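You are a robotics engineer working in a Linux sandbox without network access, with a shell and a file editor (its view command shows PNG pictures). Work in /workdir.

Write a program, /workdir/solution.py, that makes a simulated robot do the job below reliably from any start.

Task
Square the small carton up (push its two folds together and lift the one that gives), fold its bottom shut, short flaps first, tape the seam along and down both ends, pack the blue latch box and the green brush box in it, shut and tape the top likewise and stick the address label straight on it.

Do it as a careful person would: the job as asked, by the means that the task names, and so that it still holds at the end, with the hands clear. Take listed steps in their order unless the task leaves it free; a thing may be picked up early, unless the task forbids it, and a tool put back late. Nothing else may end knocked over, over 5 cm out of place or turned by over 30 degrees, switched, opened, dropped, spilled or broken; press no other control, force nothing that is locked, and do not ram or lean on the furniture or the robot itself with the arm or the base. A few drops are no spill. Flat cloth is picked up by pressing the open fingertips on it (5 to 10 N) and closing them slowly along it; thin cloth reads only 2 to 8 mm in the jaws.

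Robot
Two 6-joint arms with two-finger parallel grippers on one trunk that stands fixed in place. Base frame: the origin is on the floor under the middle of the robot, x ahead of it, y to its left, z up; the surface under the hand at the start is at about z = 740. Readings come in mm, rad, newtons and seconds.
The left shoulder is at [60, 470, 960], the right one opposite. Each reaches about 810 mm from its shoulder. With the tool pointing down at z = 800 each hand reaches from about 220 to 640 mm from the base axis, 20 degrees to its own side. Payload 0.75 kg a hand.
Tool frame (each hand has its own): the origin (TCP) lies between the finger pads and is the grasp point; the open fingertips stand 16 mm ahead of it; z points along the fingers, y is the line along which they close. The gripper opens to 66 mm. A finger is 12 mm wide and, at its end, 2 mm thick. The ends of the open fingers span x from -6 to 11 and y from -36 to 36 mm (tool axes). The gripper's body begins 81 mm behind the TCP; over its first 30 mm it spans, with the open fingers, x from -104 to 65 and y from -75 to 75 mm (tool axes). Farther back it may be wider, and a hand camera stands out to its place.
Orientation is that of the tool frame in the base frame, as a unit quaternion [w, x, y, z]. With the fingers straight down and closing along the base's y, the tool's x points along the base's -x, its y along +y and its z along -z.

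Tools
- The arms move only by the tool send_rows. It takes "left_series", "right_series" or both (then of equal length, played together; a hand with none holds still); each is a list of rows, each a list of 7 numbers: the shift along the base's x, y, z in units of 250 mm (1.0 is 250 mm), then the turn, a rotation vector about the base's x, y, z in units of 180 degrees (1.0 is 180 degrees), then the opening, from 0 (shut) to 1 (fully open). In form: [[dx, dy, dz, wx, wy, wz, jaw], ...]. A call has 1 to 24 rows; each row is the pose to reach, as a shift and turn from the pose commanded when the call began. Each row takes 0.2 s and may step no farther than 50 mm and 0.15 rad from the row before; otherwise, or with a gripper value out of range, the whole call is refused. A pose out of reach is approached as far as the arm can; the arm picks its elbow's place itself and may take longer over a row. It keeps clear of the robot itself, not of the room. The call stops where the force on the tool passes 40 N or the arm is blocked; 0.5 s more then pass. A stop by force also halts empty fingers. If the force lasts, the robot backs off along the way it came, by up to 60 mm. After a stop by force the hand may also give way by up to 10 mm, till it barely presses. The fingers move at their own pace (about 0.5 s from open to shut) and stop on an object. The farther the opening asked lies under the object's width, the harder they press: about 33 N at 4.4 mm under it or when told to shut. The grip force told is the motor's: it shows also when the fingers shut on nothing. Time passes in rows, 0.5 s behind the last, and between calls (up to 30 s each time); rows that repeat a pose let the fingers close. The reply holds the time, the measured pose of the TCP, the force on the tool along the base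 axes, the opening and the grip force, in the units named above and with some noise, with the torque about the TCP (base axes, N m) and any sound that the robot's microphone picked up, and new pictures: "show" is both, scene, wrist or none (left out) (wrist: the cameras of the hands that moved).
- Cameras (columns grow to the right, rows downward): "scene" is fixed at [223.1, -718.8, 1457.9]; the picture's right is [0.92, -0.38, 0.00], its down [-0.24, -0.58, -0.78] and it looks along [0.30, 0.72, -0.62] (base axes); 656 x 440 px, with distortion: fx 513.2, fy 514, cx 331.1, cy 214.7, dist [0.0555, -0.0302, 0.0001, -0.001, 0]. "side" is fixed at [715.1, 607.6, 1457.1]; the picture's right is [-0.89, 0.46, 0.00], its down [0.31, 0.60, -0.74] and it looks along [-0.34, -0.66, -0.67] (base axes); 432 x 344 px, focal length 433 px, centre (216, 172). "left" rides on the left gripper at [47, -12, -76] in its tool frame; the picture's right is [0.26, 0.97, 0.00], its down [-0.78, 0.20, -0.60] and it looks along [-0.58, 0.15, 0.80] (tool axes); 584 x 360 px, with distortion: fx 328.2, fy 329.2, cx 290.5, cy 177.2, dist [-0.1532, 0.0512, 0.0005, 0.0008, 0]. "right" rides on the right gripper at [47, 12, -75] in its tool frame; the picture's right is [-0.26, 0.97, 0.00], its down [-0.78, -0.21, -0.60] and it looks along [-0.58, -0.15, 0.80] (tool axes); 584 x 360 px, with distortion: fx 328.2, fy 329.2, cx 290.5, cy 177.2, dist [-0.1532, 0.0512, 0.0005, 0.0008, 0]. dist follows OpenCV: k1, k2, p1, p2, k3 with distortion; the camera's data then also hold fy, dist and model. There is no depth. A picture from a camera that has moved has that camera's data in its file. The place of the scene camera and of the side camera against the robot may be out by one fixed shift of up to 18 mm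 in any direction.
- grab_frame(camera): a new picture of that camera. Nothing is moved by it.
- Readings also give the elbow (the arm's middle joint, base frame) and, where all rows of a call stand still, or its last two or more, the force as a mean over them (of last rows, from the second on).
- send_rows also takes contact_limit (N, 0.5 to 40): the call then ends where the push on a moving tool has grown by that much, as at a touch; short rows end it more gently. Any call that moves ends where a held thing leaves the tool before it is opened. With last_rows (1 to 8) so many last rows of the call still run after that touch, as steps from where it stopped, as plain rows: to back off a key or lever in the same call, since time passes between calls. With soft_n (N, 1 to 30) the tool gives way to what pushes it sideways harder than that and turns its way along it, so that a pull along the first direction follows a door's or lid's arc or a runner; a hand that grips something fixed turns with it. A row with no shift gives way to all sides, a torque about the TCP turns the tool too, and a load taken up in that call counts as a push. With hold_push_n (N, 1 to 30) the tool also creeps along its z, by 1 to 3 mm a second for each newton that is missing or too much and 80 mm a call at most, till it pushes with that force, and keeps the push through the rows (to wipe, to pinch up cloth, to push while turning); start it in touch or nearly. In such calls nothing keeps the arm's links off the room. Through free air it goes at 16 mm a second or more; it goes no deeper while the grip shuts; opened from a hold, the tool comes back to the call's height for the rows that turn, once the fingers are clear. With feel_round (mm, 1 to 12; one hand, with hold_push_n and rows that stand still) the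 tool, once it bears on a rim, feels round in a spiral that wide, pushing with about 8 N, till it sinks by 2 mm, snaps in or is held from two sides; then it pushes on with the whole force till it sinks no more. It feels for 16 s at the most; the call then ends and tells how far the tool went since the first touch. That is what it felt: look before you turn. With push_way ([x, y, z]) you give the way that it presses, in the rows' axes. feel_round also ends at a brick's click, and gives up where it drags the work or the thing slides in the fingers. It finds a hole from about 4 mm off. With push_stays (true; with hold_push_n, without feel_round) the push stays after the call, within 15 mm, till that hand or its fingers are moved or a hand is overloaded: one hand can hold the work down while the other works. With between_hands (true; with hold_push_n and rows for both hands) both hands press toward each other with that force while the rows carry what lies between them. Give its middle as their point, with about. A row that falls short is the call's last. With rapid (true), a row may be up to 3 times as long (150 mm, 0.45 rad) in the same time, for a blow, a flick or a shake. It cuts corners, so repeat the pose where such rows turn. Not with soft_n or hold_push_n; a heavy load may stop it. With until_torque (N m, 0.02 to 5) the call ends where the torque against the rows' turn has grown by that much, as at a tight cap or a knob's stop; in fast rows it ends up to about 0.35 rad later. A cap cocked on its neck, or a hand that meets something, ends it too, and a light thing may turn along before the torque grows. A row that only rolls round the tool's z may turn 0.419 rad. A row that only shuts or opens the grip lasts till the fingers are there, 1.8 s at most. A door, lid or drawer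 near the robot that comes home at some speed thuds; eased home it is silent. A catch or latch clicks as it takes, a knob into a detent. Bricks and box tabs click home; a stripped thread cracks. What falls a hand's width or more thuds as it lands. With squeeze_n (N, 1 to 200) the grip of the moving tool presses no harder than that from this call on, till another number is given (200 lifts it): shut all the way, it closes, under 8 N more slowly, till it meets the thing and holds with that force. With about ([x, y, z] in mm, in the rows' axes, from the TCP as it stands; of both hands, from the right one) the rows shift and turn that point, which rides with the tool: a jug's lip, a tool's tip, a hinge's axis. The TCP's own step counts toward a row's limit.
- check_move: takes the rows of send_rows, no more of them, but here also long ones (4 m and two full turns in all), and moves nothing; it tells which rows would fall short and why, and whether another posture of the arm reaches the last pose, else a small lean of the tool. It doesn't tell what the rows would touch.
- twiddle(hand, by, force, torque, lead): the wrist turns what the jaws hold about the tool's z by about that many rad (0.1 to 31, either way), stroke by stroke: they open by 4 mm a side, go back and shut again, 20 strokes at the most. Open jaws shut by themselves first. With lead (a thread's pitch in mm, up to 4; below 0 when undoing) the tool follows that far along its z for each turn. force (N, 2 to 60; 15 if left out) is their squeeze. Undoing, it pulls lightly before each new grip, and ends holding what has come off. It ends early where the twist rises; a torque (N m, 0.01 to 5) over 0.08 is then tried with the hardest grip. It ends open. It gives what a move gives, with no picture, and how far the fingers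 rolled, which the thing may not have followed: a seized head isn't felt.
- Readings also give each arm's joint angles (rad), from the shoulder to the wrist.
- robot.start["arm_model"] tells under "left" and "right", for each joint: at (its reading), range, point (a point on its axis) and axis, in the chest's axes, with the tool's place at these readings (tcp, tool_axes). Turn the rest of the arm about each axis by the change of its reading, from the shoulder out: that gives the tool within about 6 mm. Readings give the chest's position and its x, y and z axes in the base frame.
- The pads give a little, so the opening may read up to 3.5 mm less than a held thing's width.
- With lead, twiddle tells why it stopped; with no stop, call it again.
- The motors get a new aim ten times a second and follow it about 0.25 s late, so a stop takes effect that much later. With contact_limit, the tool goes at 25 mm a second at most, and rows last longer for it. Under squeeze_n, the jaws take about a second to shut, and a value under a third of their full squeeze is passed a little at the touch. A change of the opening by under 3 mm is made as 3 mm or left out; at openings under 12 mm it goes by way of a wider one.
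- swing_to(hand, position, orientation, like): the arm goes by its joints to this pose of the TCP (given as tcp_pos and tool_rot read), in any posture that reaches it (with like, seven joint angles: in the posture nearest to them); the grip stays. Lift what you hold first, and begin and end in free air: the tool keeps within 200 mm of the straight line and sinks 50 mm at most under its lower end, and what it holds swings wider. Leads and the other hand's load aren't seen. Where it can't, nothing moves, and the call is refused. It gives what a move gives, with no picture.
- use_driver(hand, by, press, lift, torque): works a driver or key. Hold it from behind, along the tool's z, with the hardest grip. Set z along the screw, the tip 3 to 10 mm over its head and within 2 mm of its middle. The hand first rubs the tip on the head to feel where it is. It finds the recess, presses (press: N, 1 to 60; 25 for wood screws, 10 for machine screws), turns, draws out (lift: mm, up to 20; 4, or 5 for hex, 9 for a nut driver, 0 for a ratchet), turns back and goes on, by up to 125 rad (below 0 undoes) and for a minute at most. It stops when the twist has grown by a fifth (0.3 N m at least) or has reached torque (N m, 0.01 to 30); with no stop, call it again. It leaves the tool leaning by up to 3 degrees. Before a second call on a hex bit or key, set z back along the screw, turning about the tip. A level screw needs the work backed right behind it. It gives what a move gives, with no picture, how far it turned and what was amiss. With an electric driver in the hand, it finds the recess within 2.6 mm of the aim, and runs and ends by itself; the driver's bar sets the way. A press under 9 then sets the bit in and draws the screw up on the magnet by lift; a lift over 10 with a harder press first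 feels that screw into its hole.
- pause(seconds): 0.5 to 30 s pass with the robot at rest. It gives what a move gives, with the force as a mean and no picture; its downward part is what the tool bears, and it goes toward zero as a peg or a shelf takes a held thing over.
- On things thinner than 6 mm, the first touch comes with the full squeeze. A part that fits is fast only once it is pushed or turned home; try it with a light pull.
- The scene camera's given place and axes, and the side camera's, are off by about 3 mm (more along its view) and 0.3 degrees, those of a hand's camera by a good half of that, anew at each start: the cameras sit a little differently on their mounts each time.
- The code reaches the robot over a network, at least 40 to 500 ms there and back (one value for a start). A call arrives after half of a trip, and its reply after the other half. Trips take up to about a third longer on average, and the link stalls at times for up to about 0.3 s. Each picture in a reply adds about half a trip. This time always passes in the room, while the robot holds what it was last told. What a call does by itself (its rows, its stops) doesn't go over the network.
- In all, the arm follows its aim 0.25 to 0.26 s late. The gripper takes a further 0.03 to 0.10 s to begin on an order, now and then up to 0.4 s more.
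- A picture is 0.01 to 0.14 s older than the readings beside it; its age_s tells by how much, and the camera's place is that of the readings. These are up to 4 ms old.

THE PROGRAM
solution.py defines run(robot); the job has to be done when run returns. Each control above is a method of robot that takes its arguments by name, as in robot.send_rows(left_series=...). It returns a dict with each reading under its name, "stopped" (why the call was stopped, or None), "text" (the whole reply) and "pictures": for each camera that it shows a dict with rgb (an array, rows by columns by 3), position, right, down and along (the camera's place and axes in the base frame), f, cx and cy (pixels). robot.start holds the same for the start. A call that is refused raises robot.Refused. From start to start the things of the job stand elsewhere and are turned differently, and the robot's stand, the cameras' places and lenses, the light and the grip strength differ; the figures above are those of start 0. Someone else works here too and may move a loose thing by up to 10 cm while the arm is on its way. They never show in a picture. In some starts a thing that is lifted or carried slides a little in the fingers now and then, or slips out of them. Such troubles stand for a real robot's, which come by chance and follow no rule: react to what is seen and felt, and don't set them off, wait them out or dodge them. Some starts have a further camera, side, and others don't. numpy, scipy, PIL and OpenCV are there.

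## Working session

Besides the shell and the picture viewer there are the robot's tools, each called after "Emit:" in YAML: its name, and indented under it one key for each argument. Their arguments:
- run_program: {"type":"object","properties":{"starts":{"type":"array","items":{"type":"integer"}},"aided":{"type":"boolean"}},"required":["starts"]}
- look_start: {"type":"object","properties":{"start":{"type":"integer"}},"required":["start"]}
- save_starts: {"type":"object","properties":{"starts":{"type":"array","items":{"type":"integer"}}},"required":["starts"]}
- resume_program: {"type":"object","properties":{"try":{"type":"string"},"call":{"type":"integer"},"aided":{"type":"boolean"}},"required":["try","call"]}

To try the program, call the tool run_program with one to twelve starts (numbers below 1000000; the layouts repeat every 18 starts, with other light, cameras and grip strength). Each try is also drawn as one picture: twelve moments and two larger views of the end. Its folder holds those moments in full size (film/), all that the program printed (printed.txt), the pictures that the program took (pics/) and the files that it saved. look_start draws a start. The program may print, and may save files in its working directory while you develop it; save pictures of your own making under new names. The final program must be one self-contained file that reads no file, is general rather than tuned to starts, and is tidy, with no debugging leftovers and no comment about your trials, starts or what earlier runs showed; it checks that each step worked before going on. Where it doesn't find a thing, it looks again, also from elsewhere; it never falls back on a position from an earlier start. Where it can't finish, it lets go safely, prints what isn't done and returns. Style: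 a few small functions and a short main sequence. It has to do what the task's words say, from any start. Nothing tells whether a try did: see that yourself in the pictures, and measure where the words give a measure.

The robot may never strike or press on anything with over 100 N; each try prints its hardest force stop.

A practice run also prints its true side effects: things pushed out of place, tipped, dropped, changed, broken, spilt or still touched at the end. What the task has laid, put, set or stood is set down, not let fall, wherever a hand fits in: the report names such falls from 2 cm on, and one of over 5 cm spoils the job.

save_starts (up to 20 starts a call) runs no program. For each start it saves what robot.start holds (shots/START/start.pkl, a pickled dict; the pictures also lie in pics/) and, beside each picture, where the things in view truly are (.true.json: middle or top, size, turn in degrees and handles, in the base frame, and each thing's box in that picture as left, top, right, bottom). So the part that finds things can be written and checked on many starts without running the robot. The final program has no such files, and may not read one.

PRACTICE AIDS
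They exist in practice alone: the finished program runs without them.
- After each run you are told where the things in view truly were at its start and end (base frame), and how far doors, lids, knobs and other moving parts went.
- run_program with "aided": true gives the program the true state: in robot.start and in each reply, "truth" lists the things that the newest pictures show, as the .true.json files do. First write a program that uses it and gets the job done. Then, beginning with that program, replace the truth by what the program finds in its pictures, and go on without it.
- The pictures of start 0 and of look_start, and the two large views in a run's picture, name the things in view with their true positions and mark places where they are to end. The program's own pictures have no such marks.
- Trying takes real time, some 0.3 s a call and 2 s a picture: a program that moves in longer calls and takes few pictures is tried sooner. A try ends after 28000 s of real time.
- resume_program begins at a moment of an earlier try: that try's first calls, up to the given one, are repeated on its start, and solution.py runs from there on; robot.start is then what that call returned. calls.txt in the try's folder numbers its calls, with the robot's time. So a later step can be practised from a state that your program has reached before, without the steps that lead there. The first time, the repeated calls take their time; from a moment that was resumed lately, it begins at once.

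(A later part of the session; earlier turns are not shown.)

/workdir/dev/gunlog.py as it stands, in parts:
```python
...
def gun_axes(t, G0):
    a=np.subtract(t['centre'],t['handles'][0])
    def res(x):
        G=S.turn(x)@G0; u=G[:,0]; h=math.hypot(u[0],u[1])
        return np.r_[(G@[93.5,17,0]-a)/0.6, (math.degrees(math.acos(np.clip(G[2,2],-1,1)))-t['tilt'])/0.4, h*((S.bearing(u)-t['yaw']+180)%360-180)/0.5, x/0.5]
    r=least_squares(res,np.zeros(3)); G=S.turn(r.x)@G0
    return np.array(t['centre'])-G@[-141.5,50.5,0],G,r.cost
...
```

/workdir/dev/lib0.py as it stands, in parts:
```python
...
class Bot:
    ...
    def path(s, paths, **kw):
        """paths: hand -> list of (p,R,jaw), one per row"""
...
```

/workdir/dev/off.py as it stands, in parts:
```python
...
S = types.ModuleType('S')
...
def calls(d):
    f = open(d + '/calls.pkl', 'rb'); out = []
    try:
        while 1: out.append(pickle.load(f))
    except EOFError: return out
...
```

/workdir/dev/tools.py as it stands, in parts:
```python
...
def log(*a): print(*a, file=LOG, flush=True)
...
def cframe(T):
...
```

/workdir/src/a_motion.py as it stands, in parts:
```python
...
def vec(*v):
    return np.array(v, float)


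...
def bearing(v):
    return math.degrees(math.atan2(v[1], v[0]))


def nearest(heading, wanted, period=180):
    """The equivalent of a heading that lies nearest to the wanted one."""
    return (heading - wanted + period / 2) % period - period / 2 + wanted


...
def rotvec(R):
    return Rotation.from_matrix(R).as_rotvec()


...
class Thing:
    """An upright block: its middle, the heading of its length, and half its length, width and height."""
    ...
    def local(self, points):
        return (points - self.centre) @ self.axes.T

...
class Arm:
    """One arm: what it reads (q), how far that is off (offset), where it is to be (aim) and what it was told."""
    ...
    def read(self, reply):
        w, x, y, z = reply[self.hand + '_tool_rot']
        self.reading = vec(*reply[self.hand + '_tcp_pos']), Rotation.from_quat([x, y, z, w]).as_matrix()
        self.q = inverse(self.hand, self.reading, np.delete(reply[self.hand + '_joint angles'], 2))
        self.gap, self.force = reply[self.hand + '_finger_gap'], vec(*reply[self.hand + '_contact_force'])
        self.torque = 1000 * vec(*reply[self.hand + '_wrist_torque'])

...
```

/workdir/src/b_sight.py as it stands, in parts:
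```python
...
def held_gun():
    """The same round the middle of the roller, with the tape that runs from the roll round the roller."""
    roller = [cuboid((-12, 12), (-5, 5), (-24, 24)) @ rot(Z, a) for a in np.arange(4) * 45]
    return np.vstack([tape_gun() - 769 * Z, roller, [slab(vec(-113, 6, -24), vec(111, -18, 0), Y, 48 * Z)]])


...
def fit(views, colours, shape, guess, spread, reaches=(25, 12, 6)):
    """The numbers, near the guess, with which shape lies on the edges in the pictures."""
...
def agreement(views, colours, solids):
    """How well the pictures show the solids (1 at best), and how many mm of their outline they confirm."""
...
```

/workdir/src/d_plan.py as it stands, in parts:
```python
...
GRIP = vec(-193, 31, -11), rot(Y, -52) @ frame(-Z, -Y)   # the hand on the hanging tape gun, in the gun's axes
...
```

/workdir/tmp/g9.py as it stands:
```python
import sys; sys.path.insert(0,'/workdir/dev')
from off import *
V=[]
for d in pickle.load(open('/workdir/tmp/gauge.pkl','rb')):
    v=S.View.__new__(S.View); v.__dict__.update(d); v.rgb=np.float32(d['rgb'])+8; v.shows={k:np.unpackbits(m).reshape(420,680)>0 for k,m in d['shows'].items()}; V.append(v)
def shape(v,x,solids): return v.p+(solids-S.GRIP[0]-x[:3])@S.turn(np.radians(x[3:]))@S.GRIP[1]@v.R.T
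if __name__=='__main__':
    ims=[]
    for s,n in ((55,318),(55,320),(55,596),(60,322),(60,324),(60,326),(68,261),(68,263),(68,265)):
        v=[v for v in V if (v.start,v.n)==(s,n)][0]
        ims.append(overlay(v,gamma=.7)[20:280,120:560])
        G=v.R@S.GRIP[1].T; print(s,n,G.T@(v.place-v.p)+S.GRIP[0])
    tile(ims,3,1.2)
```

View /workdir/tmp/a.png

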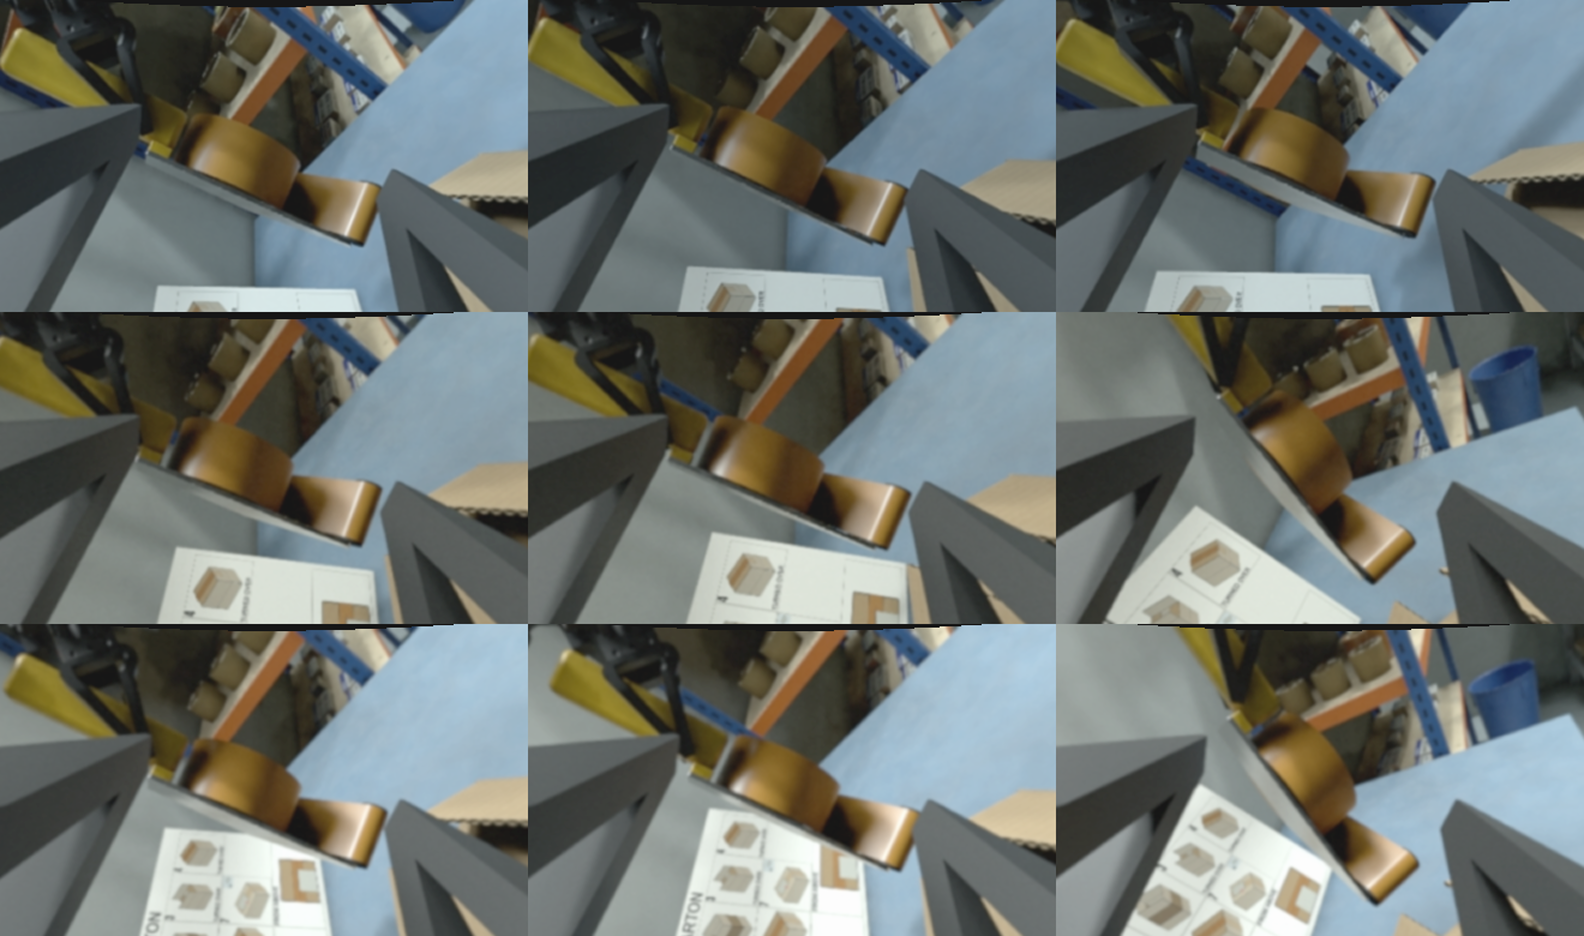

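```bash
cd /workdir; cat src/a_motion.py | sed -n '420,$p'; cat src/d_plan.py src/f_run.py
```

```text
            for arm in astray:
                arm.settle()
        raise Failed('an arm does not get where it is sent')

    def trim(self, *hands):
        """In free air: brings the hands onto their goals; what a second attempt leaves is learned as sag."""
        for gain in (0, 0.6, 0.6):
            off = [self.arm[h] for h in hands if np.linalg.norm(self.arm[h].miss) > 2]
            if not off:
                return
            aims = {arm.hand: arm.aim[None] for arm in off}
            for arm in off:
                arm.sag = np.clip(arm.sag + gain * (arm.aim - arm.q - arm.offset), -0.03, 0.03)
                arm.aim = arm.q + arm.offset
            self.play(aims)

    def home(self, *hands):
        self.travel({h: tip(vec(310, 370 * SIDE[h], 1000), tilt(-25 * SIDE[h], 10)) for h in hands}, {h: 1 for h in hands})
# ---------------------------------------------------------------- the hands' poses at the work
# A standing carton points its length to the left hand's end; the left hand also has the side that lies across.

FOLD_FINGER, TOP_FINGER = vec(2.5, -33, TIP), vec(2.5, 33, TIP)
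TOP = HINGE[0] + BOARD                                   # the shut flaps' face, from the carton's middle
GRIP = vec(-193, 31, -11), rot(Y, -52) @ frame(-Z, -Y)   # the hand on the hanging tape gun, in the gun's axes
GUN_MASS, GUN_WEIGHT, GUN_FLEX = vec(-115, 48, 0), 4.5, math.radians(4.2) / 1000
GUN_HULL = np.array([(*(centre + radius * flat(a)[:2]), side) for side in (-29, 29) for a in range(0, 360, 45)
                     for centre, radius in (((-104, 59), 57), ((-5, 5), 22), ((-283, 33), 14))])
SPLAY = 69                                               # how far the long flaps are bent outward
LEAN = 12                                                # of the hand that packs a box
SEATS = {BLUE: 35, GREEN: -35}                           # across the carton; the short flaps swing past the boxes' ends


def stop_pose(carton, out=0., up=0.):
    """The left fingertips on the table, against the flat carton's left fold."""
    return tip(carton.at(-LONG / 2 - 2 - out, 0, up - BOARD), tilt(carton.heading, 40, -90))


def fold_pose(carton, angle, out=0., up=0., lean=15):
    """A right finger in the groove of the fold that rises."""
    c, s, _ = flat(angle)
    return tip(carton.at(LONG / 2 + WIDE * c + out, 0, WIDE * s + up), tilt(carton.heading + 180, lean, 90), FOLD_FINGER)


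def bend_pose(carton, angle, along, up=0.):
    """The other finger on the wall that has become the top, with the first one lifted out of the groove."""
    return tip(carton.at(along, 0, WIDE * flat(angle)[1] + BOARD + up), tilt(carton.heading + 180, -3, 90), TOP_FINGER)


def pinch_pose(carton, out=0., pitch=0.):
    """The right hand on the upper bottom flap of the lying carton; pitched, it keeps its body off the plinth."""
    c, s, _ = flat(carton.angles[0])
    return carton.at(WIDE * c, 58 + out, WIDE * s + BOARD / 2 + pitch), rot(-carton.along, pitch) @ frame(-carton.across, -Z)


def hang_pose(carton, up=0.):
    """The same grip on the standing carton."""
    return carton.at(0, -(WIDE + BOARD) / 2, 58 + up), frame(-Z, carton.across)


def carry_pose(carton, up=0.):
    return tip(carton.at(0, -(WIDE + BOARD) / 2, HINGE[0] + 30 + up), frame(-Z, -carton.across))


def splay_pose(carton, hand, bend, up=0.):
    """Pinching a long flap that is bent outward."""
    s = SIDE[hand]
    pose = tip(carton.at(35 * s, s * (WIDE + BOARD) / 2, HINGE[0] + 44 + up), leaning(s * carton.along, 22, carton.across))
    return swung(pose, carton.at(0, s * WIDE / 2, HINGE[0]), rot(s * carton.along, bend))


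def hold_pose(carton, up=0., skew=0.):
    """The left hand on its short flap, whose wall may stand askew."""
    pose = tip(carton.at(LONG / 2 + 3, 0, HINGE[1] + 42 + up), leaning(carton.along, 5 + up / 5, -carton.along))
    return swung(pose, carton.at(LONG / 2), rot(Z, skew))


def crease_pose(carton, hand, inside, up, gap=SPAN):
    """Astride an end wall, the inner fingertip so far inside it and over the short flap's hinge."""
    out = SIDE[hand] * carton.along
    return tip(carton.at(SIDE[hand] * (LONG / 2 - inside), 0, HINGE[1] + up), leaning(out, 8, -out), vec(2.5, gap / 2, TIP))


def push_pose(carton, hand, bend, radius=55.):
    """Shut fingertips on the outside of a long flap."""
    s = SIDE[hand]
    point = carton.at(0, s * WIDE / 2, HINGE[0]) + rot(-s * carton.along, bend) @ (radius * Z + 5 * s * carton.across)
    return tip(point, tilt(carton.heading + 45 + 90 * s, 45, 180))


def roof_pose(carton, up=0.):
    """The left hand astride the seam, holding both long flaps down."""
    return tip(carton.at(10, 0, TOP + up), tilt(carton.heading + 180, 40, 180))


def side_pose(carton, up=0., out=0.):
    """The left hand holding the carton down beside the seam."""
    return tip(carton.at(10, 60 + out, TOP + up), tilt(carton.heading + 120, 42))


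def rest_pose(gun, up=0., ahead=0.):
    """The right hand on the handle of the lying tape gun."""
    return gun.at(ahead - 190, -31, up - 2), leaning(-gun.along, 10, gun.across)


def tape_pose(carton, along, up, pitch, force=np.zeros(3), grip=GRIP):
    """The gun's roller in line with the seam, its handle at a pitch; the grip gives under the force and the weight."""
    axes = np.column_stack([-carton.along, Z, -carton.across]) @ rz(-math.radians(pitch))
    torque = np.cross(-axes @ grip[0], force) + np.cross(axes @ (GUN_MASS - grip[0]), GUN_WEIGHT * Z)
    return carton.at(along, 0, TOP + up) + axes @ grip[0], turn(GUN_FLEX * (torque @ axes[:, 2]) * axes[:, 2]) @ axes @ grip[1]


def end_of(carton, hand, skew):
    """The carton turned about the middle of the wall at a hand's end, as far as that wall stands askew."""
    end = SIDE[hand] * LONG / 2
    return Thing(carton.at(end) - end * flat(carton.heading + skew), carton.heading + skew)


def clamp_pose(carton, hand, level, roll, lean, out=0., yaw=0.):
    """Open jaws astride one of two opposite upright edges, rolled about the diagonal between them."""
    s, bisector = SIDE[hand], unit(carton.along + carton.across)
    corner = carton.at(LONG / 2 + BOARD, WIDE / 2 + BOARD) - carton.centre
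    middle = vec(*carton.centre[:2], level)
    pose = tip(middle + s * (corner + (out - 33) * bisector), leaning(s * bisector, 90 - lean, s * np.cross(Z, bisector)))
    return swung(pose, middle, rot(Z, yaw) @ rot(corner, -roll))


def box_pose(box, lean=LEAN, up=0., cant=0.):
    """The left hand on a box, its body leaned along the box; cant tips both across, about the box's lower edge."""
    pose = tip(box.at(0, 0, 18 - box.half[2]), leaning(box.along, lean, box.across))
    return moved(swung(pose, box.at(0, np.sign(cant) * box.half[1], -box.half[2]), rot(box.along, cant)), up * Z)


def seat(carton, kind):
    """A box in its place in the carton, and the cant that keeps the hand off the wall."""
    box = Thing(carton.at(2, SEATS[kind], kind.level + 7 - carton.centre[2]), carton.heading, made(kind, (0, 0, 0)).half, kind)
    return box, -12 * np.sign(SEATS[kind])


def label_pose(point, heading, pitch):
    """Pinching the label's end, with a finger above it and one below."""
    return tip(point, leaning(-flat(heading), 90 - pitch, Z))


def peel_pose(label, pitch, along, up):
    return label_pose(label.at(along + 17 - label.half[0], 0, up), label.heading, pitch)


def lay_pose(carton, hand, along, up):
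    s = SIDE[hand]
    return label_pose(carton.at(s * along, 35 * s, TOP + up), carton.heading + 90 + 90 * s, 22)


def dab_pose(carton, hand, along, up=0.):
    """The other hand's fingertips on the label that a hand lays."""
    s = SIDE[hand]
    return tip(carton.at(s * along, 35 * s, TOP + up), tilt(carton.heading + (-60 if s > 0 else 150), 30))


# ---------------------------------------------------------------- where to work

def best(options, margins, enough):
    """The first option with margins of at least enough, or else the one whose least margin is largest."""
    choice, top = None, -np.inf
    for option in options:
        least = enough
        for margin in margins(option):
            least = min(least, margin)
            if least <= top:
                break
        else:
            choice, top = option, least
            if top >= enough:
                break
    return choice, top


def around(thing, offsets):
    """A thing at places round its own, the nearest first."""
    return (thing.to(thing.place + d) for d in sorted(offsets, key=lambda d: np.linalg.norm(d * (1, 1, 2))))


def bent(carton, *angles):
    return made(carton.kind, carton.place, angles)


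def squaring_poses(carton):
    squared = Thing(carton.centre, carton.heading, angles=[90])
    yield from (('left', stop_pose(carton, out, up), 0) for out, up in ((-15, 0), (15, 0), (20, 90)))
    yield from (('right', fold_pose(carton, angle, 12), SPAN) for angle in (2, 45, 90))
    yield 'right', bend_pose(carton, 135, -40), SPAN
    yield from (('right', pinch_pose(squared, *p), SPAN) for p in ((0, 0), (100, 12)))


def splaying_poses(carton):
    return ((hand, splay_pose(carton, hand, *p), 0) for hand in HANDS for p in ((0, 52), (SPLAY, 0)))


def closing_poses(carton):
    for hand in HANDS:
        yield from ((hand, crease_pose(carton, hand, *p), SPAN) for p in ((-22, 95), (46, 0), (36, -38)))
        yield from ((hand, push_pose(carton, hand, *p), 0) for p in ((-68, 95), (0, 55), (100, 50)))
    yield from (('left', pose, SPAN) for pose in (roof_pose(carton), roof_pose(carton, 85), side_pose(carton), hold_pose(carton, 60)))
    yield from (('right', tape_pose(carton, *p), 22) for p in ((-150, -55, 110), (-95, 16, 98), (138, 10, 33), (160, -50, 58)))


def turning_poses(carton):
    for hand in HANDS:
        yield from ((hand, clamp_pose(carton, hand, *p), SPAN)
                    for p in ((844, 0, 30, 45), (955, 0, 10), (955, 90, 0), (955, 180, -10), (816, 180, -35, 50, -10)))


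def packing_poses(carton):
    for kind in SEATS:
        box, cant = seat(carton, kind)
        yield from (('left', box_pose(box, LEAN, up, cant), SPAN) for up in (0, 185))
    yield from splaying_poses(carton)


def labelling_poses(carton, hand):
    yield from ((hand, lay_pose(carton, hand, *p), 10) for p in ((25, 65), (39, 7), (150, 60)))
    yield from ((OTHER[hand], dab_pose(carton, hand, along), 0) for along in (-40, 48))


def working_poses(carton, hand):
    return itertools.chain(closing_poses(carton), closing_poses(upright(carton)), turning_poses(carton),
                           splaying_poses(carton), labelling_poses(upright(carton), hand))


def upright(carton):
    return Thing((*carton.centre[:2], ON_BOTTOM), carton.heading, carton.half, UPRIGHT, carton.angles)


def footprint(carton):
    """Points round where a standing carton is worked on and turned."""
    return np.array([vec(*carton.centre[:2], z) + 140 * flat(a) for a in range(0, 360, 10) for z in (760, 810)])


def swept(carton):
    """Points of a lying carton, flat and bent over."""
    places = grid(range(-215, 261, 25), range(-127, 128, 23))
    return np.array([carton.at(a, c, max(0, -0.85 * (a + LONG / 2))) for a, c in places])


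LOOSE = (CARTON, BLUE.name, GREEN.name)


def plan_work(b):
    """Where the carton is best shut and taped, and where packed."""
    def margins(carton, poses, inset):
        yield carton.centre[0] - b.front - inset
        yield b.clearance(footprint(carton), LOOSE)
        yield from (b.room(hand, pose, gap, LOOSE + (GUN.name,)) for hand, pose, gap in poses)
        p, R = tape_pose(carton, -165, -60, 110)
        yield b.clearance(p + (GUN_HULL - GRIP[0]) @ GRIP[1] @ R.T, LOOSE + (GUN.name,))

    hand, _ = plan_label(b, b.found[LABEL.name])
    offsets = grid(range(-90, 91, 10), range(-120, 121, 10), range(-14, 15, 7))
    work, _ = best(around(made(INVERTED, (370, -65, 137), [90]), offsets), lambda c: margins(c, working_poses(c, hand), 80), 10)
    packing, _ = best(around(upright(work), offsets[offsets[:, 2] == 0]), lambda c: margins(c, packing_poses(c), 70), 20)
    return work, packing


def squaring_margins(b, carton):
    yield carton.at(75)[0] - b.front - 60
    yield from (b.room(hand, pose, gap, LOOSE) for hand, pose, gap in squaring_poses(carton))
    yield b.clearance(swept(carton), LOOSE) - 5


def plan_squaring(b, carton):
    """The nearest place at which both hands can square the carton up, and the least margin there."""
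    offsets = grid(range(-240, 141, 12), range(-120, 241, 12), range(-35, 36, 7))
    return best(around(carton, offsets), lambda place: squaring_margins(b, place), 16)


def plan_grip(b, box):
    """The box headed to the end toward which the hand leans, and how far it leans."""
    options = [(box.to(box.place + (0, 0, flip)), lean) for lean in (LEAN, 0, -12, 24, -24, 36, -36, 45) for flip in (0, 180)]
    return best(options, lambda o: (b.room('left', box_pose(*o, up), SPAN, [box.kind.name]) for up in (0, 60)), 8)[0]


def traffic_of(b):
    """Points, low over the table, that the hands and the carton have yet to pass."""
    poses, points = [*working_poses(b.work, 'left'), *packing_poses(b.packing)], [footprint(b.work), footprint(b.packing)]
    carton = b.found[CARTON]
    if carton.kind is LYING:
        squaring, _ = plan_squaring(b, carton)
        poses += squaring_poses(squaring)
        points += [swept(squaring), bounds(carton).points(12)]
    points = np.vstack(points + [hull(pose, gap) for _, pose, gap in poses])
    return points[points[:, 2] < 830]


def parking_margins(b, spot, lean, traffic):
    """What is there now counts for more than what may pass later."""
    corners, own = spot.points(5), [CARTON, spot.kind.name]
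    yield min(corners[:, 0].min() - b.front, b.edge - corners[:, 1].max()) + 12
    yield 4 * (b.clearance(corners, own) - 8)
    yield 8 + spot.distance(traffic) / 2
    opened = bounds(bent(b.packing, 90, -45, 0, -45, 0))
    for pose in (box_pose(spot, *p) for p in ((LEAN, 0), (LEAN, 120), (lean, 0))):
        yield min(4 * (b.room('left', pose, SPAN, own) - 8), opened.distance(hull(pose, SPAN)))


def plan_parking(b, box, lean):
    """The nearest place for a box that is out of the way and from which it can be packed."""
    spots = grid(range(b.front + 25, 640, 15), range(-40, b.edge - 20, 15), range(0, 360, 30)) - box.place
    spots[:, 2] = nearest(spots[:, 2], 0, 360)
    traffic = traffic_of(b)
    return best(around(box, spots), lambda spot: parking_margins(b, spot, lean, traffic), 20)[0]


def plan_label(b, label):
    """The hand that takes the label, and its pitch."""
    options = [(hand, pitch) for hand in HANDS for pitch in (55, 62, 48)]
    return best(options, lambda o: (b.room(o[0], peel_pose(label, o[1], *p), 46, [LABEL.name, 'feeder']) for p in ((0, 0), (20, 130))), 8)[0]
def attempt(b, name, step):
    """Does a step; after a failure the hands let go, and it is tried anew."""
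    for b.tries in range(4):
        try:
            step(b)
            return True
        except (Failed, b.robot.Refused) as trouble:
            print(f'Trying to {name}: {trouble}.')
        for _ in range(3):
            with contextlib.suppress(Failed, b.robot.Refused):
                let_go(b)
                break
    return False


def run(robot):
    b = Body(robot)
    for done, (name, step) in enumerate(JOB):
        if not attempt(b, name, step):
            print('Not done:', '; '.join(name for name, _ in JOB[done:]))
            return
    b.home(*HANDS)
    print('The carton is packed, taped and labelled.')
```

```bash
cd /workdir; cat > tmp/g10.py <<'E'
import sys; sys.path.insert(0,'/workdir/dev')
from gunlog import *
for d in sorted(glob.glob('/workdir/runs/05[0-5]_start*')):
    start=int(d.split('start')[1]); 
    try: C=calls(d)
    except Exception: continue
    st=C[0][2] if 'left' in C[0][2].get('pictures',{}) else None
    if st is None: continue
    arm=S.Arm('right',st); T={}; last=None; rows={}
    k0=0
    for n,k,r,x in C:
        T.update({t['name']:t for t in r.get('truth',[])})
        if not x or 'right_tcp_pos' not in r or n!='send_rows': continue
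        who=[w[0] for w in x['who']]
        ph=[w for w in who if w in('take_gun','start_tape','draw_tape','cut_tape','gauge_gun')]
        if not ph: continue
        if ph[0]=='take_gun':
            if last!='take_gun': k0+=1
            last='take_gun'; continue
        last=ph[0]
        t={t['name']:t for t in r.get('truth',[])}.get('yellow tape gun')
        if not t or 'right_series' not in k: continue
        arm.read(r); arm.offset=x['cal']['right'][0]; p,R=arm.pose; G0=R@S.GRIP[1].T
        o,G,cost=gun_axes(t,G0); rel=np.degrees(S.rotvec(G0.T@G)); tcp=G.T@(p-o)-S.GRIP[0]
        try: c,Rc=S.cframe(T)
        except Exception: continue
        h=S.nearest(S.bearing(Rc[:,0]),135); cart=S.Thing(c,h); l=cart.local(o)
        rows.setdefault(k0,{}).setdefault(ph[0],[]).append((tcp,rel,l))
    for k0,P in rows.items():
        s=''
        for ph in ('start_tape','draw_tape','cut_tape'):
            if ph in P:
                tcp,rel,l=P[ph][0 if ph!='cut_tape' else -1]; s+=' | %s u%4.0f rv%5.1f rw%5.1f'%(ph[:3],tcp[0],rel[1],rel[2])
                if ph=='draw_tape': s+=' across %s'%np.array([q[2][1] for q in P[ph]][:3]).round(0)
        if s: print(d[-11:],k0,s)
E
python3 tmp/g10.py
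```

```text
050_start17 1  | sta u  -1 rv -0.8 rw  0.6 | dra u  -3 rv -1.1 rw -0.8 across [-0. -1. -0.] | cut u  -6 rv -2.3 rw -6.9
/051_start0 1  | sta u   1 rv -2.4 rw -0.1 | dra u  -2 rv -2.9 rw -0.2 across [ -7. -11. -12.] | cut u  -5 rv -3.5 rw -6.8
/051_start0 2  | sta u  -2 rv -1.5 rw -0.3 | dra u  -4 rv -2.3 rw -0.7 across [-4. -3. -5.] | cut u  -6 rv -2.5 rw -7.2
051_start13 1  | sta u  -4 rv  0.8 rw  1.2 | dra u  -7 rv -0.2 rw  0.2 across [1. 1. 1.] | cut u  -7 rv  1.0 rw -4.6
051_start17 1  | sta u  -1 rv -1.4 rw  0.3 | dra u  -4 rv -1.6 rw -0.8 across [ 2. -1.  1.] | cut u  -5 rv -2.4 rw -7.2
/051_start5 1  | sta u   3 rv  1.2 rw  1.1 | dra u  -1 rv  0.5 rw  0.8 across [4. 5. 3.] | cut u  -4 rv  0.7 rw -4.9
/051_start8 1  | sta u  -4 rv -1.5 rw -0.0 | dra u  -5 rv -0.9 rw -0.8 across [ 0.  1. -3.] | cut u  -3 rv -1.2 rw -6.2
053_start19 1  | sta u  -1 rv -0.5 rw  0.4 | dra u  -3 rv -1.0 rw -0.1 across [-6. -5. -6.] | cut u  -4 rv -2.0 rw -6.7
053_start27 1  | sta u  -2 rv -1.2 rw  0.2 | dra u  -3 rv -1.5 rw -0.3 across [ -7. -10. -11.] | cut u  -5 rv -2.3 rw -6.5
053_start28 1  | sta u   0 rv  1.2 rw  0.6 | dra u  -2 rv  0.0 rw -0.2 across [ 3.  0. -1.] | cut u  -6 rv  1.2 rw -6.2
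053_start30 1  | sta u  -9 rv  3.3 rw  0.6 | dra u -16 rv  6.1 rw  7.7 across [  6. -19. -17.] | cut u -21 rv -0.3 rw  9.9
053_start30 2  | sta u  -3 rv -0.7 rw  1.0 | dra u  -4 rv -0.3 rw -0.4 across [  1.  -4. -27.] | cut u   0 rv-37.3 rw -0.6
053_start30 3  | sta u  -3 rv  0.8 rw  0.3 | dra u  -5 rv  0.2 rw -0.1 across [  6.  -2. -20.] | cut u  -5 rv -2.5 rw  7.9
053_start32 1  | sta u   1 rv -3.3 rw  0.4
053_start32 2  | sta u   4 rv -0.6 rw -0.0 | dra u   2 rv -1.0 rw -0.2 across [-0. -2. -2.] | cut u  -0 rv -1.2 rw -3.6
053_start33 1  | sta u  -7 rv -0.7 rw  0.7 | dra u  -8 rv -0.6 rw -0.1 across [-0. -0. -2.] | cut u  -6 rv -0.6 rw -5.6
054_start37 1  | sta u  -4 rv -1.3 rw  0.2
054_start37 2  | sta u  -1 rv -0.6 rw  0.6 | dra u  -4 rv -1.1 rw -0.7 across [-6. -9. -7.] | cut u  -7 rv -2.7 rw -7.3
054_start37 3  | sta u  -4 rv -1.0 rw  0.8 | dra u  -7 rv -1.5 rw -1.0 across [ -5. -12. -12.] | cut u -10 rv -4.0 rw -8.1
054_start39 1  | sta u   5 rv  1.0 rw  0.5 | dra u   1 rv  0.3 rw  0.6 across [ 1.  2. -0.] | cut u  -0 rv -3.0 rw -1.1
054_start40 1  | sta u   3 rv  2.2 rw  0.8 | dra u   1 rv  1.6 rw  0.0 across [8. 5. 6.] | cut u   3 rv -4.5 rw -0.8
054_start40 2  | sta u   6 rv  2.2 rw  0.4 | dra u   4 rv  2.0 rw -0.1 across [6. 6. 6.] | cut u   4 rv -3.2 rw  5.5
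054_start40 3  | sta u  10 rv  2.0 rw  0.6 | dra u   9 rv  2.1 rw  0.4 across [ 9. 10.  8.] | cut u   8 rv  0.9 rw -4.0
054_start42 1  | sta u  -5 rv -2.5 rw -0.2 | dra u  -6 rv -3.0 rw -0.6 across [-3. -4. -5.] | cut u  -7 rv -2.5 rw -6.3
054_start42 2  | sta u  -5 rv -0.7 rw  0.2 | dra u  -8 rv -1.3 rw -0.7 across [ 2. -1. -4.] | cut u  -8 rv -1.7 rw -5.7
054_start43 1  | sta u  -2 rv -2.1 rw  0.0
054_start43 2  | sta u  -7 rv -1.8 rw  0.4
054_start43 3  | sta u  -3 rv -1.5 rw  0.4 | dra u  -5 rv -1.4 rw -0.7 across [ -2. -12. -10.] | cut u  -5 rv -2.2 rw -7.0
054_start46 1  | sta u   5 rv  1.2 rw  0.6 | dra u   4 rv  1.3 rw  0.5 across [ 5. -0.  1.] | cut u   1 rv -2.2 rw  6.1
054_start46 2  | sta u   7 rv  1.2 rw  0.7 | dra u   4 rv  1.5 rw  0.5 across [8. 3. 4.] | cut u   1 rv -1.9 rw  6.2
054_start46 3  | sta u   2 rv  2.3 rw  0.6 | dra u  -0 rv  2.3 rw -0.3 across [11.  4.  3.] | cut u   0 rv -3.8 rw  0.4
054_start50 1  | sta u   2 rv -3.5 rw  0.3
054_start50 2  | sta u   2 rv -2.5 rw  0.2 | dra u   1 rv -3.1 rw -0.1 across [-14. -14. -13.] | cut u   1 rv-27.2 rw 10.0
054_start50 3  | sta u   4 rv -3.8 rw  0.3
055_start55 1  | sta u  -4 rv -0.2 rw  0.1 | dra u  -7 rv -0.7 rw -0.2 across [ 2. -5. -1.] | cut u  -9 rv -0.6 rw -6.1
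055_start63 1  | sta u  -2 rv -1.1 rw  0.2 | dra u  -3 rv -1.6 rw -0.4 across [-3. -1. -1.] | cut u  -3 rv -2.2 rw -6.4
```

```bash
cd /workdir; cat > tmp/g11.py <<'E'
import sys; sys.path.insert(0,'/workdir/dev'); sys.path.insert(0,'/workdir/tmp')
from g9 import *
import re
shift={}
for s in {v.start for v in V}:
    L=open('/workdir/runs/055_start%d/log.txt'%s).read().split('== mark 5')[1].split('== mark 7')[0]
    m=re.findall(r'SEE carton guess .*?-> \[ *([-\d.]+) +([-\d.]+) +([-\d.]+) *\].*?c\(([-\d. ,]+)\)',L)
    e=np.array([[float(a[0]),float(a[1])] for a in m]); t=np.array([[float(q) for q in a[3].replace(',',' ').split()][:2] for a in m])
    shift[s]=np.r_[np.median(t-e,axis=0),0]
print(shift)
solids=S.held_gun()
def roller(v,x): return shape(v,x,np.zeros(3))
E0=[];E1=[]
for v in V:
    G=v.R@S.GRIP[1].T; cam=G.T@(v.place-v.p)+S.GRIP[0]
    x=S.fit([v],S.HELD_GUN,lambda x:shape(v,x,solids),np.zeros(6),S.vec(6,.01,4,.01,2.5,.01))
    tr=roller(v,v.true)-shift[v.start]
    e0,e1=G.T@(roller(v,np.zeros(6))-tr),G.T@(roller(v,x)-tr)
    print(v.start,v.n,'cam w %4.0f'%cam[2],'x',x[[0,2,4]],'nominal err',e0,'fit err',e1,'%.2f %d'%S.agreement([v],S.HELD_GUN,shape(v,x,solids)))
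    E0.append(e0);E1.append(e1)
print(np.mean(E0,0),np.std(E0,0),np.mean(E1,0),np.std(E1,0))
E
python3 tmp/g11.py
```

```text
{64: array([6.6, 3. , 0. ]), 68: array([-1.4,  3. ,  0. ]), 55: array([ 1.2, -0.8,  0. ]), 56: array([3.5, 0.9, 0. ]), 57: array([-0.7, -1.3,  0. ]), 60: array([0.3, 0.3, 0. ]), 61: array([-3.3, -1.2,  0. ]), 63: array([-2.7, -1.5,  0. ])}
55 318 cam w  -69 x [ -1.5 -13.7  -2.8] nominal err [-4.2  2.7 -0.4] fit err [-1.7  2.7  3.8] 0.72 231
55 320 cam w  -45 x [-2.6 -6.4 -1.1] nominal err [-4.1  2.8 -0.2] fit err [-1.3  2.8  2.6] 0.81 889
55 592 cam w  -73 x [ 0.5 -0.9  1.1] nominal err [-2.1  2.2 -2.2] fit err [-2.9  2.2  2.5] 0.62 231
55 594 cam w  -47 x [-0.6 -7.7 -0.5] nominal err [-2.   3.6 -4.1] fit err [-1.2  3.6  2.1] 0.73 742
55 596 cam w  -97 x [0.1 0.4 1. ] nominal err [-1.9  0.9 -4.2] fit err [-2.2  0.9 -1.3] 0.61 140
55 633 cam w  -69 x [  1.1 -12.5  -1.9] nominal err [-1.9  2.4 -3.9] fit err [-2.3  2.4  2.1] 0.68 252
55 635 cam w  -47 x [ 0.3 -7.6 -0.7] nominal err [-2.2  2.4 -4.2] fit err [-2.3  2.4  1. ] 0.74 707
55 637 cam w  -96 x [0.3 0.2 1.2] nominal err [-2.1  0.8 -2.1] fit err [-2.7  0.8  1.9] 0.62 168
55 673 cam w  -70 x [-1.  -7.7  1.4] nominal err [-3.5  0.7 -8.9] fit err [-3.   0.7  3.7] 0.63 231
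55 675 cam w  -45 x [ -2.1 -10.5   0.7] nominal err [ -3.6   1.4 -11.3] fit err [-1.8  1.4  1.7] 0.73 700
55 677 cam w  -95 x [-1.8 -1.2  2. ] nominal err [ -2.8   3.3 -11.2] fit err [-1.6  3.3 -3.2] 0.61 168
56 244 cam w -114 x [-3.2  1.8  1.2] nominal err [-1.2 -0.5 -8.6] fit err [ 1.8 -0.5 -6.2] 0.48 301
56 246 cam w  -89 x [-3.4  0.   2.7] nominal err [ -0.7   0.3 -10.7] fit err [ 1.9  0.3 -1.4] 0.59 336
56 248 cam w -139 x [-1.2  2.2  0.7] nominal err [ -0.8   0.2 -10.8] fit err [  0.3   0.2 -10.6] 0.39 357
56 284 cam w -114 x [-3.4  3.4 -1.6] nominal err [-2.8 -1.6  1. ] fit err [ 0.7 -1.6 -7.9] 0.51 336
56 286 cam w  -91 x [-3.8  3.2  0.6] nominal err [-2.7  0.3  1.5] fit err [1.  0.3 0.4] 0.58 406
56 288 cam w -138 x [-2.2  4.8 -1.6] nominal err [-2.9  0.6  1.6] fit err [-0.7  0.6 -8.6] 0.39 392
56 322 cam w -114 x [-2.   3.7 -0.8] nominal err [-1.5  1.1 -3.1] fit err [ 0.6  1.1 -9.7] 0.49 329
56 324 cam w  -92 x [-2.8  3.4 -0.4] nominal err [-1.6 -0.3 -2.3] fit err [ 1.2 -0.3 -7.1] 0.59 371
56 326 cam w -139 x [-1.2  4.3 -1. ] nominal err [-1.1  1.6 -2. ] fit err [ 0.2  1.6 -9.7] 0.40 406
57 226 cam w  -80 x [-1.6 -2.5  2.4] nominal err [ 0.3 -0.2 -7.1] fit err [ 1.1 -0.2  3.6] 0.67 385
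57 228 cam w  -55 x [-1.3 -4.2  2.2] nominal err [ 0.9  0.  -8. ] fit err [1.4 0.  3.5] 0.71 532
57 230 cam w -105 x [ 0.7 -0.2  1.2] nominal err [ 0.4 -0.2 -7.3] fit err [-0.5 -0.2 -2.9] 0.52 203
57 266 cam w  -79 x [-2.8 -2.2  2.4] nominal err [-0.6  0.5 -8.1] fit err [1.5 0.5 2.4] 0.67 364
57 268 cam w  -54 x [-2.2 -5.5  1.3] nominal err [-0.3 -0.1 -8.5] fit err [ 1.5 -0.1  1.3] 0.70 602
57 270 cam w -101 x [-0.7 -0.3  2.3] nominal err [-0.8 -0.4 -7.2] fit err [-0.7 -0.4  1. ] 0.57 231
57 308 cam w  -79 x [-3.2  0.5  0.9] nominal err [-2.  -0.8 -1.6] fit err [ 1.  -0.8  1.1] 0.67 399
57 310 cam w  -54 x [-3.  -4.8 -0.7] nominal err [-2.  -1.  -1.6] fit err [ 1.2 -1.   0.7] 0.69 630
57 312 cam w -103 x [-2.4  1.6  0.7] nominal err [-2.1 -0.9 -1.4] fit err [ 0.2 -0.9 -0.6] 0.56 245
60 276 cam w  -72 x [-12.   -6.7  -3.5] nominal err [-12.8   0.    7.5] fit err [-0.1  0.   1.5] 0.67 406
60 278 cam w  -46 x [-12.6   4.1  -0.7] nominal err [-12.9   0.    7.9] fit err [-0.3  0.   1.3] 0.74 1288
60 280 cam w  -95 x [-11.    6.9  -0. ] nominal err [-13.2   0.1   8.1] fit err [-2.2  0.1  1. ] 0.60 336
60 322 cam w  -73 x [-4.5  2.5  3.8] nominal err [-3.3  0.3 -8.8] fit err [0.2 0.3 1.9] 0.66 266
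60 324 cam w  -48 x [-3.8 -3.9  2. ] nominal err [-2.7  0.3 -8.7] fit err [0.4 0.3 1.9] 0.71 826
60 326 cam w  -98 x [-0.6  3.8  3.2] nominal err [ -2.7  -1.  -11. ] fit err [-2.8 -1.  -4. ] 0.54 217
60 362 cam w  -68 x [-1.4 -9.  -0.2] nominal err [-1.5 -0.9 -6.8] fit err [-0.1 -0.9  1.6] 0.65 441
60 364 cam w  -43 x [-1.6  1.1  2.5] nominal err [-1.  -1.  -5.5] fit err [-0.  -1.   1.7] 0.75 1197
60 366 cam w  -95 x [1.1 4.7 3.1] nominal err [-1.  -0.8 -5.8] fit err [-2.8 -0.8 -0.1] 0.58 280
61 248 cam w -119 x [-3.2 -1.   0.6] nominal err [-1.3  3.2 -5.7] fit err [ 1.7  3.2 -2.7] 0.46 294
61 251 cam w  -95 x [-3.2 -1.4  0.6] nominal err [-0.7  3.4 -6.3] fit err [ 2.3  3.4 -2.8] 0.52 329
61 253 cam w -139 x [-3.4 -1.8  0.1] nominal err [-1.1  2.3 -6.5] fit err [ 2.3  2.3 -4.5] 0.37 378
61 288 cam w -120 x [-3.7 -0.7 -0.2] nominal err [-1.9  3.2 -3.5] fit err [ 1.9  3.2 -3.7] 0.43 308
61 290 cam w  -96 x [-3.9 -1.3  0.3] nominal err [-2.5  1.4 -4. ] fit err [ 1.3  1.4 -1.6] 0.53 301
61 292 cam w -143 x [-4.4 -1.1 -0.6] nominal err [-1.8  1.6 -3.8] fit err [ 2.6  1.6 -4.7] 0.36 371
61 327 cam w -121 x [-4.5  0.2 -0.7] nominal err [-2.7  3.8 -2.3] fit err [ 1.8  3.8 -5. ] 0.44 287
61 329 cam w  -99 x [-4.7 -0.5 -0.4] nominal err [-3.2  3.5 -2.3] fit err [ 1.6  3.5 -3.1] 0.52 357
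61 331 cam w -143 x [-5.  -0.3 -1. ] nominal err [-2.5  3.6 -2.4] fit err [ 2.7  3.6 -5.4] 0.38 385
63 247 cam w  -71 x [-2.6  0.7  1.8] nominal err [-1.6  1.1 -3. ] fit err [0.6 1.1 2.3] 0.71 287
63 469 cam w  -68 x [ -0.4 -13.   -0.9] nominal err [-1.3  2.4 -8.7] fit err [-0.5  2.4  1.3] 0.66 266
63 471 cam w  -42 x [-2.1 -4.9  1.2] nominal err [-1.6  2.4 -8.8] fit err [0.1 2.4 0.3] 0.73 917
63 473 cam w  -93 x [-0.8  0.6  2.6] nominal err [-1.5  2.5 -8.8] fit err [-1.4  2.5 -0.4] 0.64 210
63 510 cam w  -66 x [ -0.7 -10.9  -1.6] nominal err [-1.6  1.8 -3.3] fit err [-0.3  1.8  2.1] 0.66 350
63 512 cam w  -40 x [-1.5 -1.5  0.8] nominal err [-1.5  1.6 -3.4] fit err [-0.2  1.6  0.7] 0.75 1176
63 514 cam w  -90 x [-1.3  2.6  2.2] nominal err [-1.7  1.7 -3.5] fit err [-0.8  1.7  1.4] 0.63 147
63 552 cam w  -66 x [ -1.1 -10.8  -1.7] nominal err [-2.1  0.3 -4.8] fit err [-0.4  0.3  0.1] 0.66 364
63 554 cam w  -41 x [-1.9 -2.8  0.3] nominal err [-2.2  0.2 -4.9] fit err [-0.4  0.2 -1. ] 0.74 994
63 556 cam w  -92 x [-1.   1.9  1.8] nominal err [-2.2  0.2 -5. ] fit err [-1.6  0.2 -0.7] 0.64 210
64 329 cam w  -76 x [-2.4  0.1 -0.5] nominal err [-3.8  2.8  2.5] fit err [-1.3  2.8  0.9] 0.64 329
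64 331 cam w  -52 x [-2.7 -3.1  1.7] nominal err [-3.   4.5  0.7] fit err [-0.8  4.5  9.6] 0.71 721
64 333 cam w  -99 x [-2.9  0.  -0.7] nominal err [-3.5  4.8  0.3] fit err [-0.5  4.8 -2.2] 0.50 280
64 372 cam w  -75 x [ 0.5  0.8 -0.8] nominal err [-1.2  3.5  5.6] fit err [-1.6  3.5  2.3] 0.68 343
64 374 cam w  -49 x [ 0.3 -1.6 -0.6] nominal err [-0.7  3.9  6.5] fit err [-0.8  3.9  6. ] 0.73 812
64 376 cam w  -99 x [-0.6  1.9 -1.8] nominal err [-1.3  2.2  7.7] fit err [-0.6  2.2 -0.2] 0.54 315
64 415 cam w  -73 x [-1.5  2.8 -2.2] nominal err [-2.8  2.7 16.9] fit err [-1.1  2.7  6.8] 0.69 371
64 417 cam w  -49 x [-1.1  1.7 -2.5] nominal err [-2.5  4.  15.7] fit err [-1.2  4.   5.5] 0.73 910
64 419 cam w  -99 x [-2.4  4.4 -2.4] nominal err [-2.7  4.1 17.5] fit err [-0.2  4.1  5.1] 0.56 308
68 261 cam w  -79 x [-6.2 -2.7  0.9] nominal err [-3.6 -0.8 -1.7] fit err [ 2.4 -0.8  4.2] 0.61 343
68 263 cam w  -56 x [-6.7 -2.1  0.9] nominal err [-3.8 -0.7 -1.5] fit err [ 2.7 -0.7  3.9] 0.67 497
68 265 cam w -104 x [-3.8  0.5 -0.2] nominal err [-4.3 -0.7 -1.9] fit err [-0.4 -0.7 -3.1] 0.49 252
68 303 cam w  -82 x [-5.6 -3.   2.2] nominal err [-2.1  1.1 -7.9] fit err [2.8 1.1 2.8] 0.60 343
68 305 cam w  -56 x [-6.3 -5.1  2.6] nominal err [-2.8 -0.7 -7.2] fit err [ 2.6 -0.7  7. ] 0.66 525
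68 307 cam w -107 x [-2.6 -1.   0.7] nominal err [-2.2 -0.5 -7.1] fit err [ 0.2 -0.5 -3.6] 0.47 238
68 352 cam w  -85 x [-6.1 -2.3  1.8] nominal err [-2.6  0.1 -5.1] fit err [3.  0.1 3.5] 0.60 301
68 354 cam w  -58 x [-6.4 -2.7  1.8] nominal err [-2.9  0.5 -6. ] fit err [3.  0.5 3. ] 0.68 497
68 356 cam w -106 x [-4.1 -0.5  0.5] nominal err [-2.4  0.6 -6.3] fit err [ 1.6  0.6 -4.2] 0.48 280
[-2.5  1.2 -3. ] [2.4 1.6 6.1] [ 0.1  1.2 -0.1] [1.6 1.6 4. ]
```

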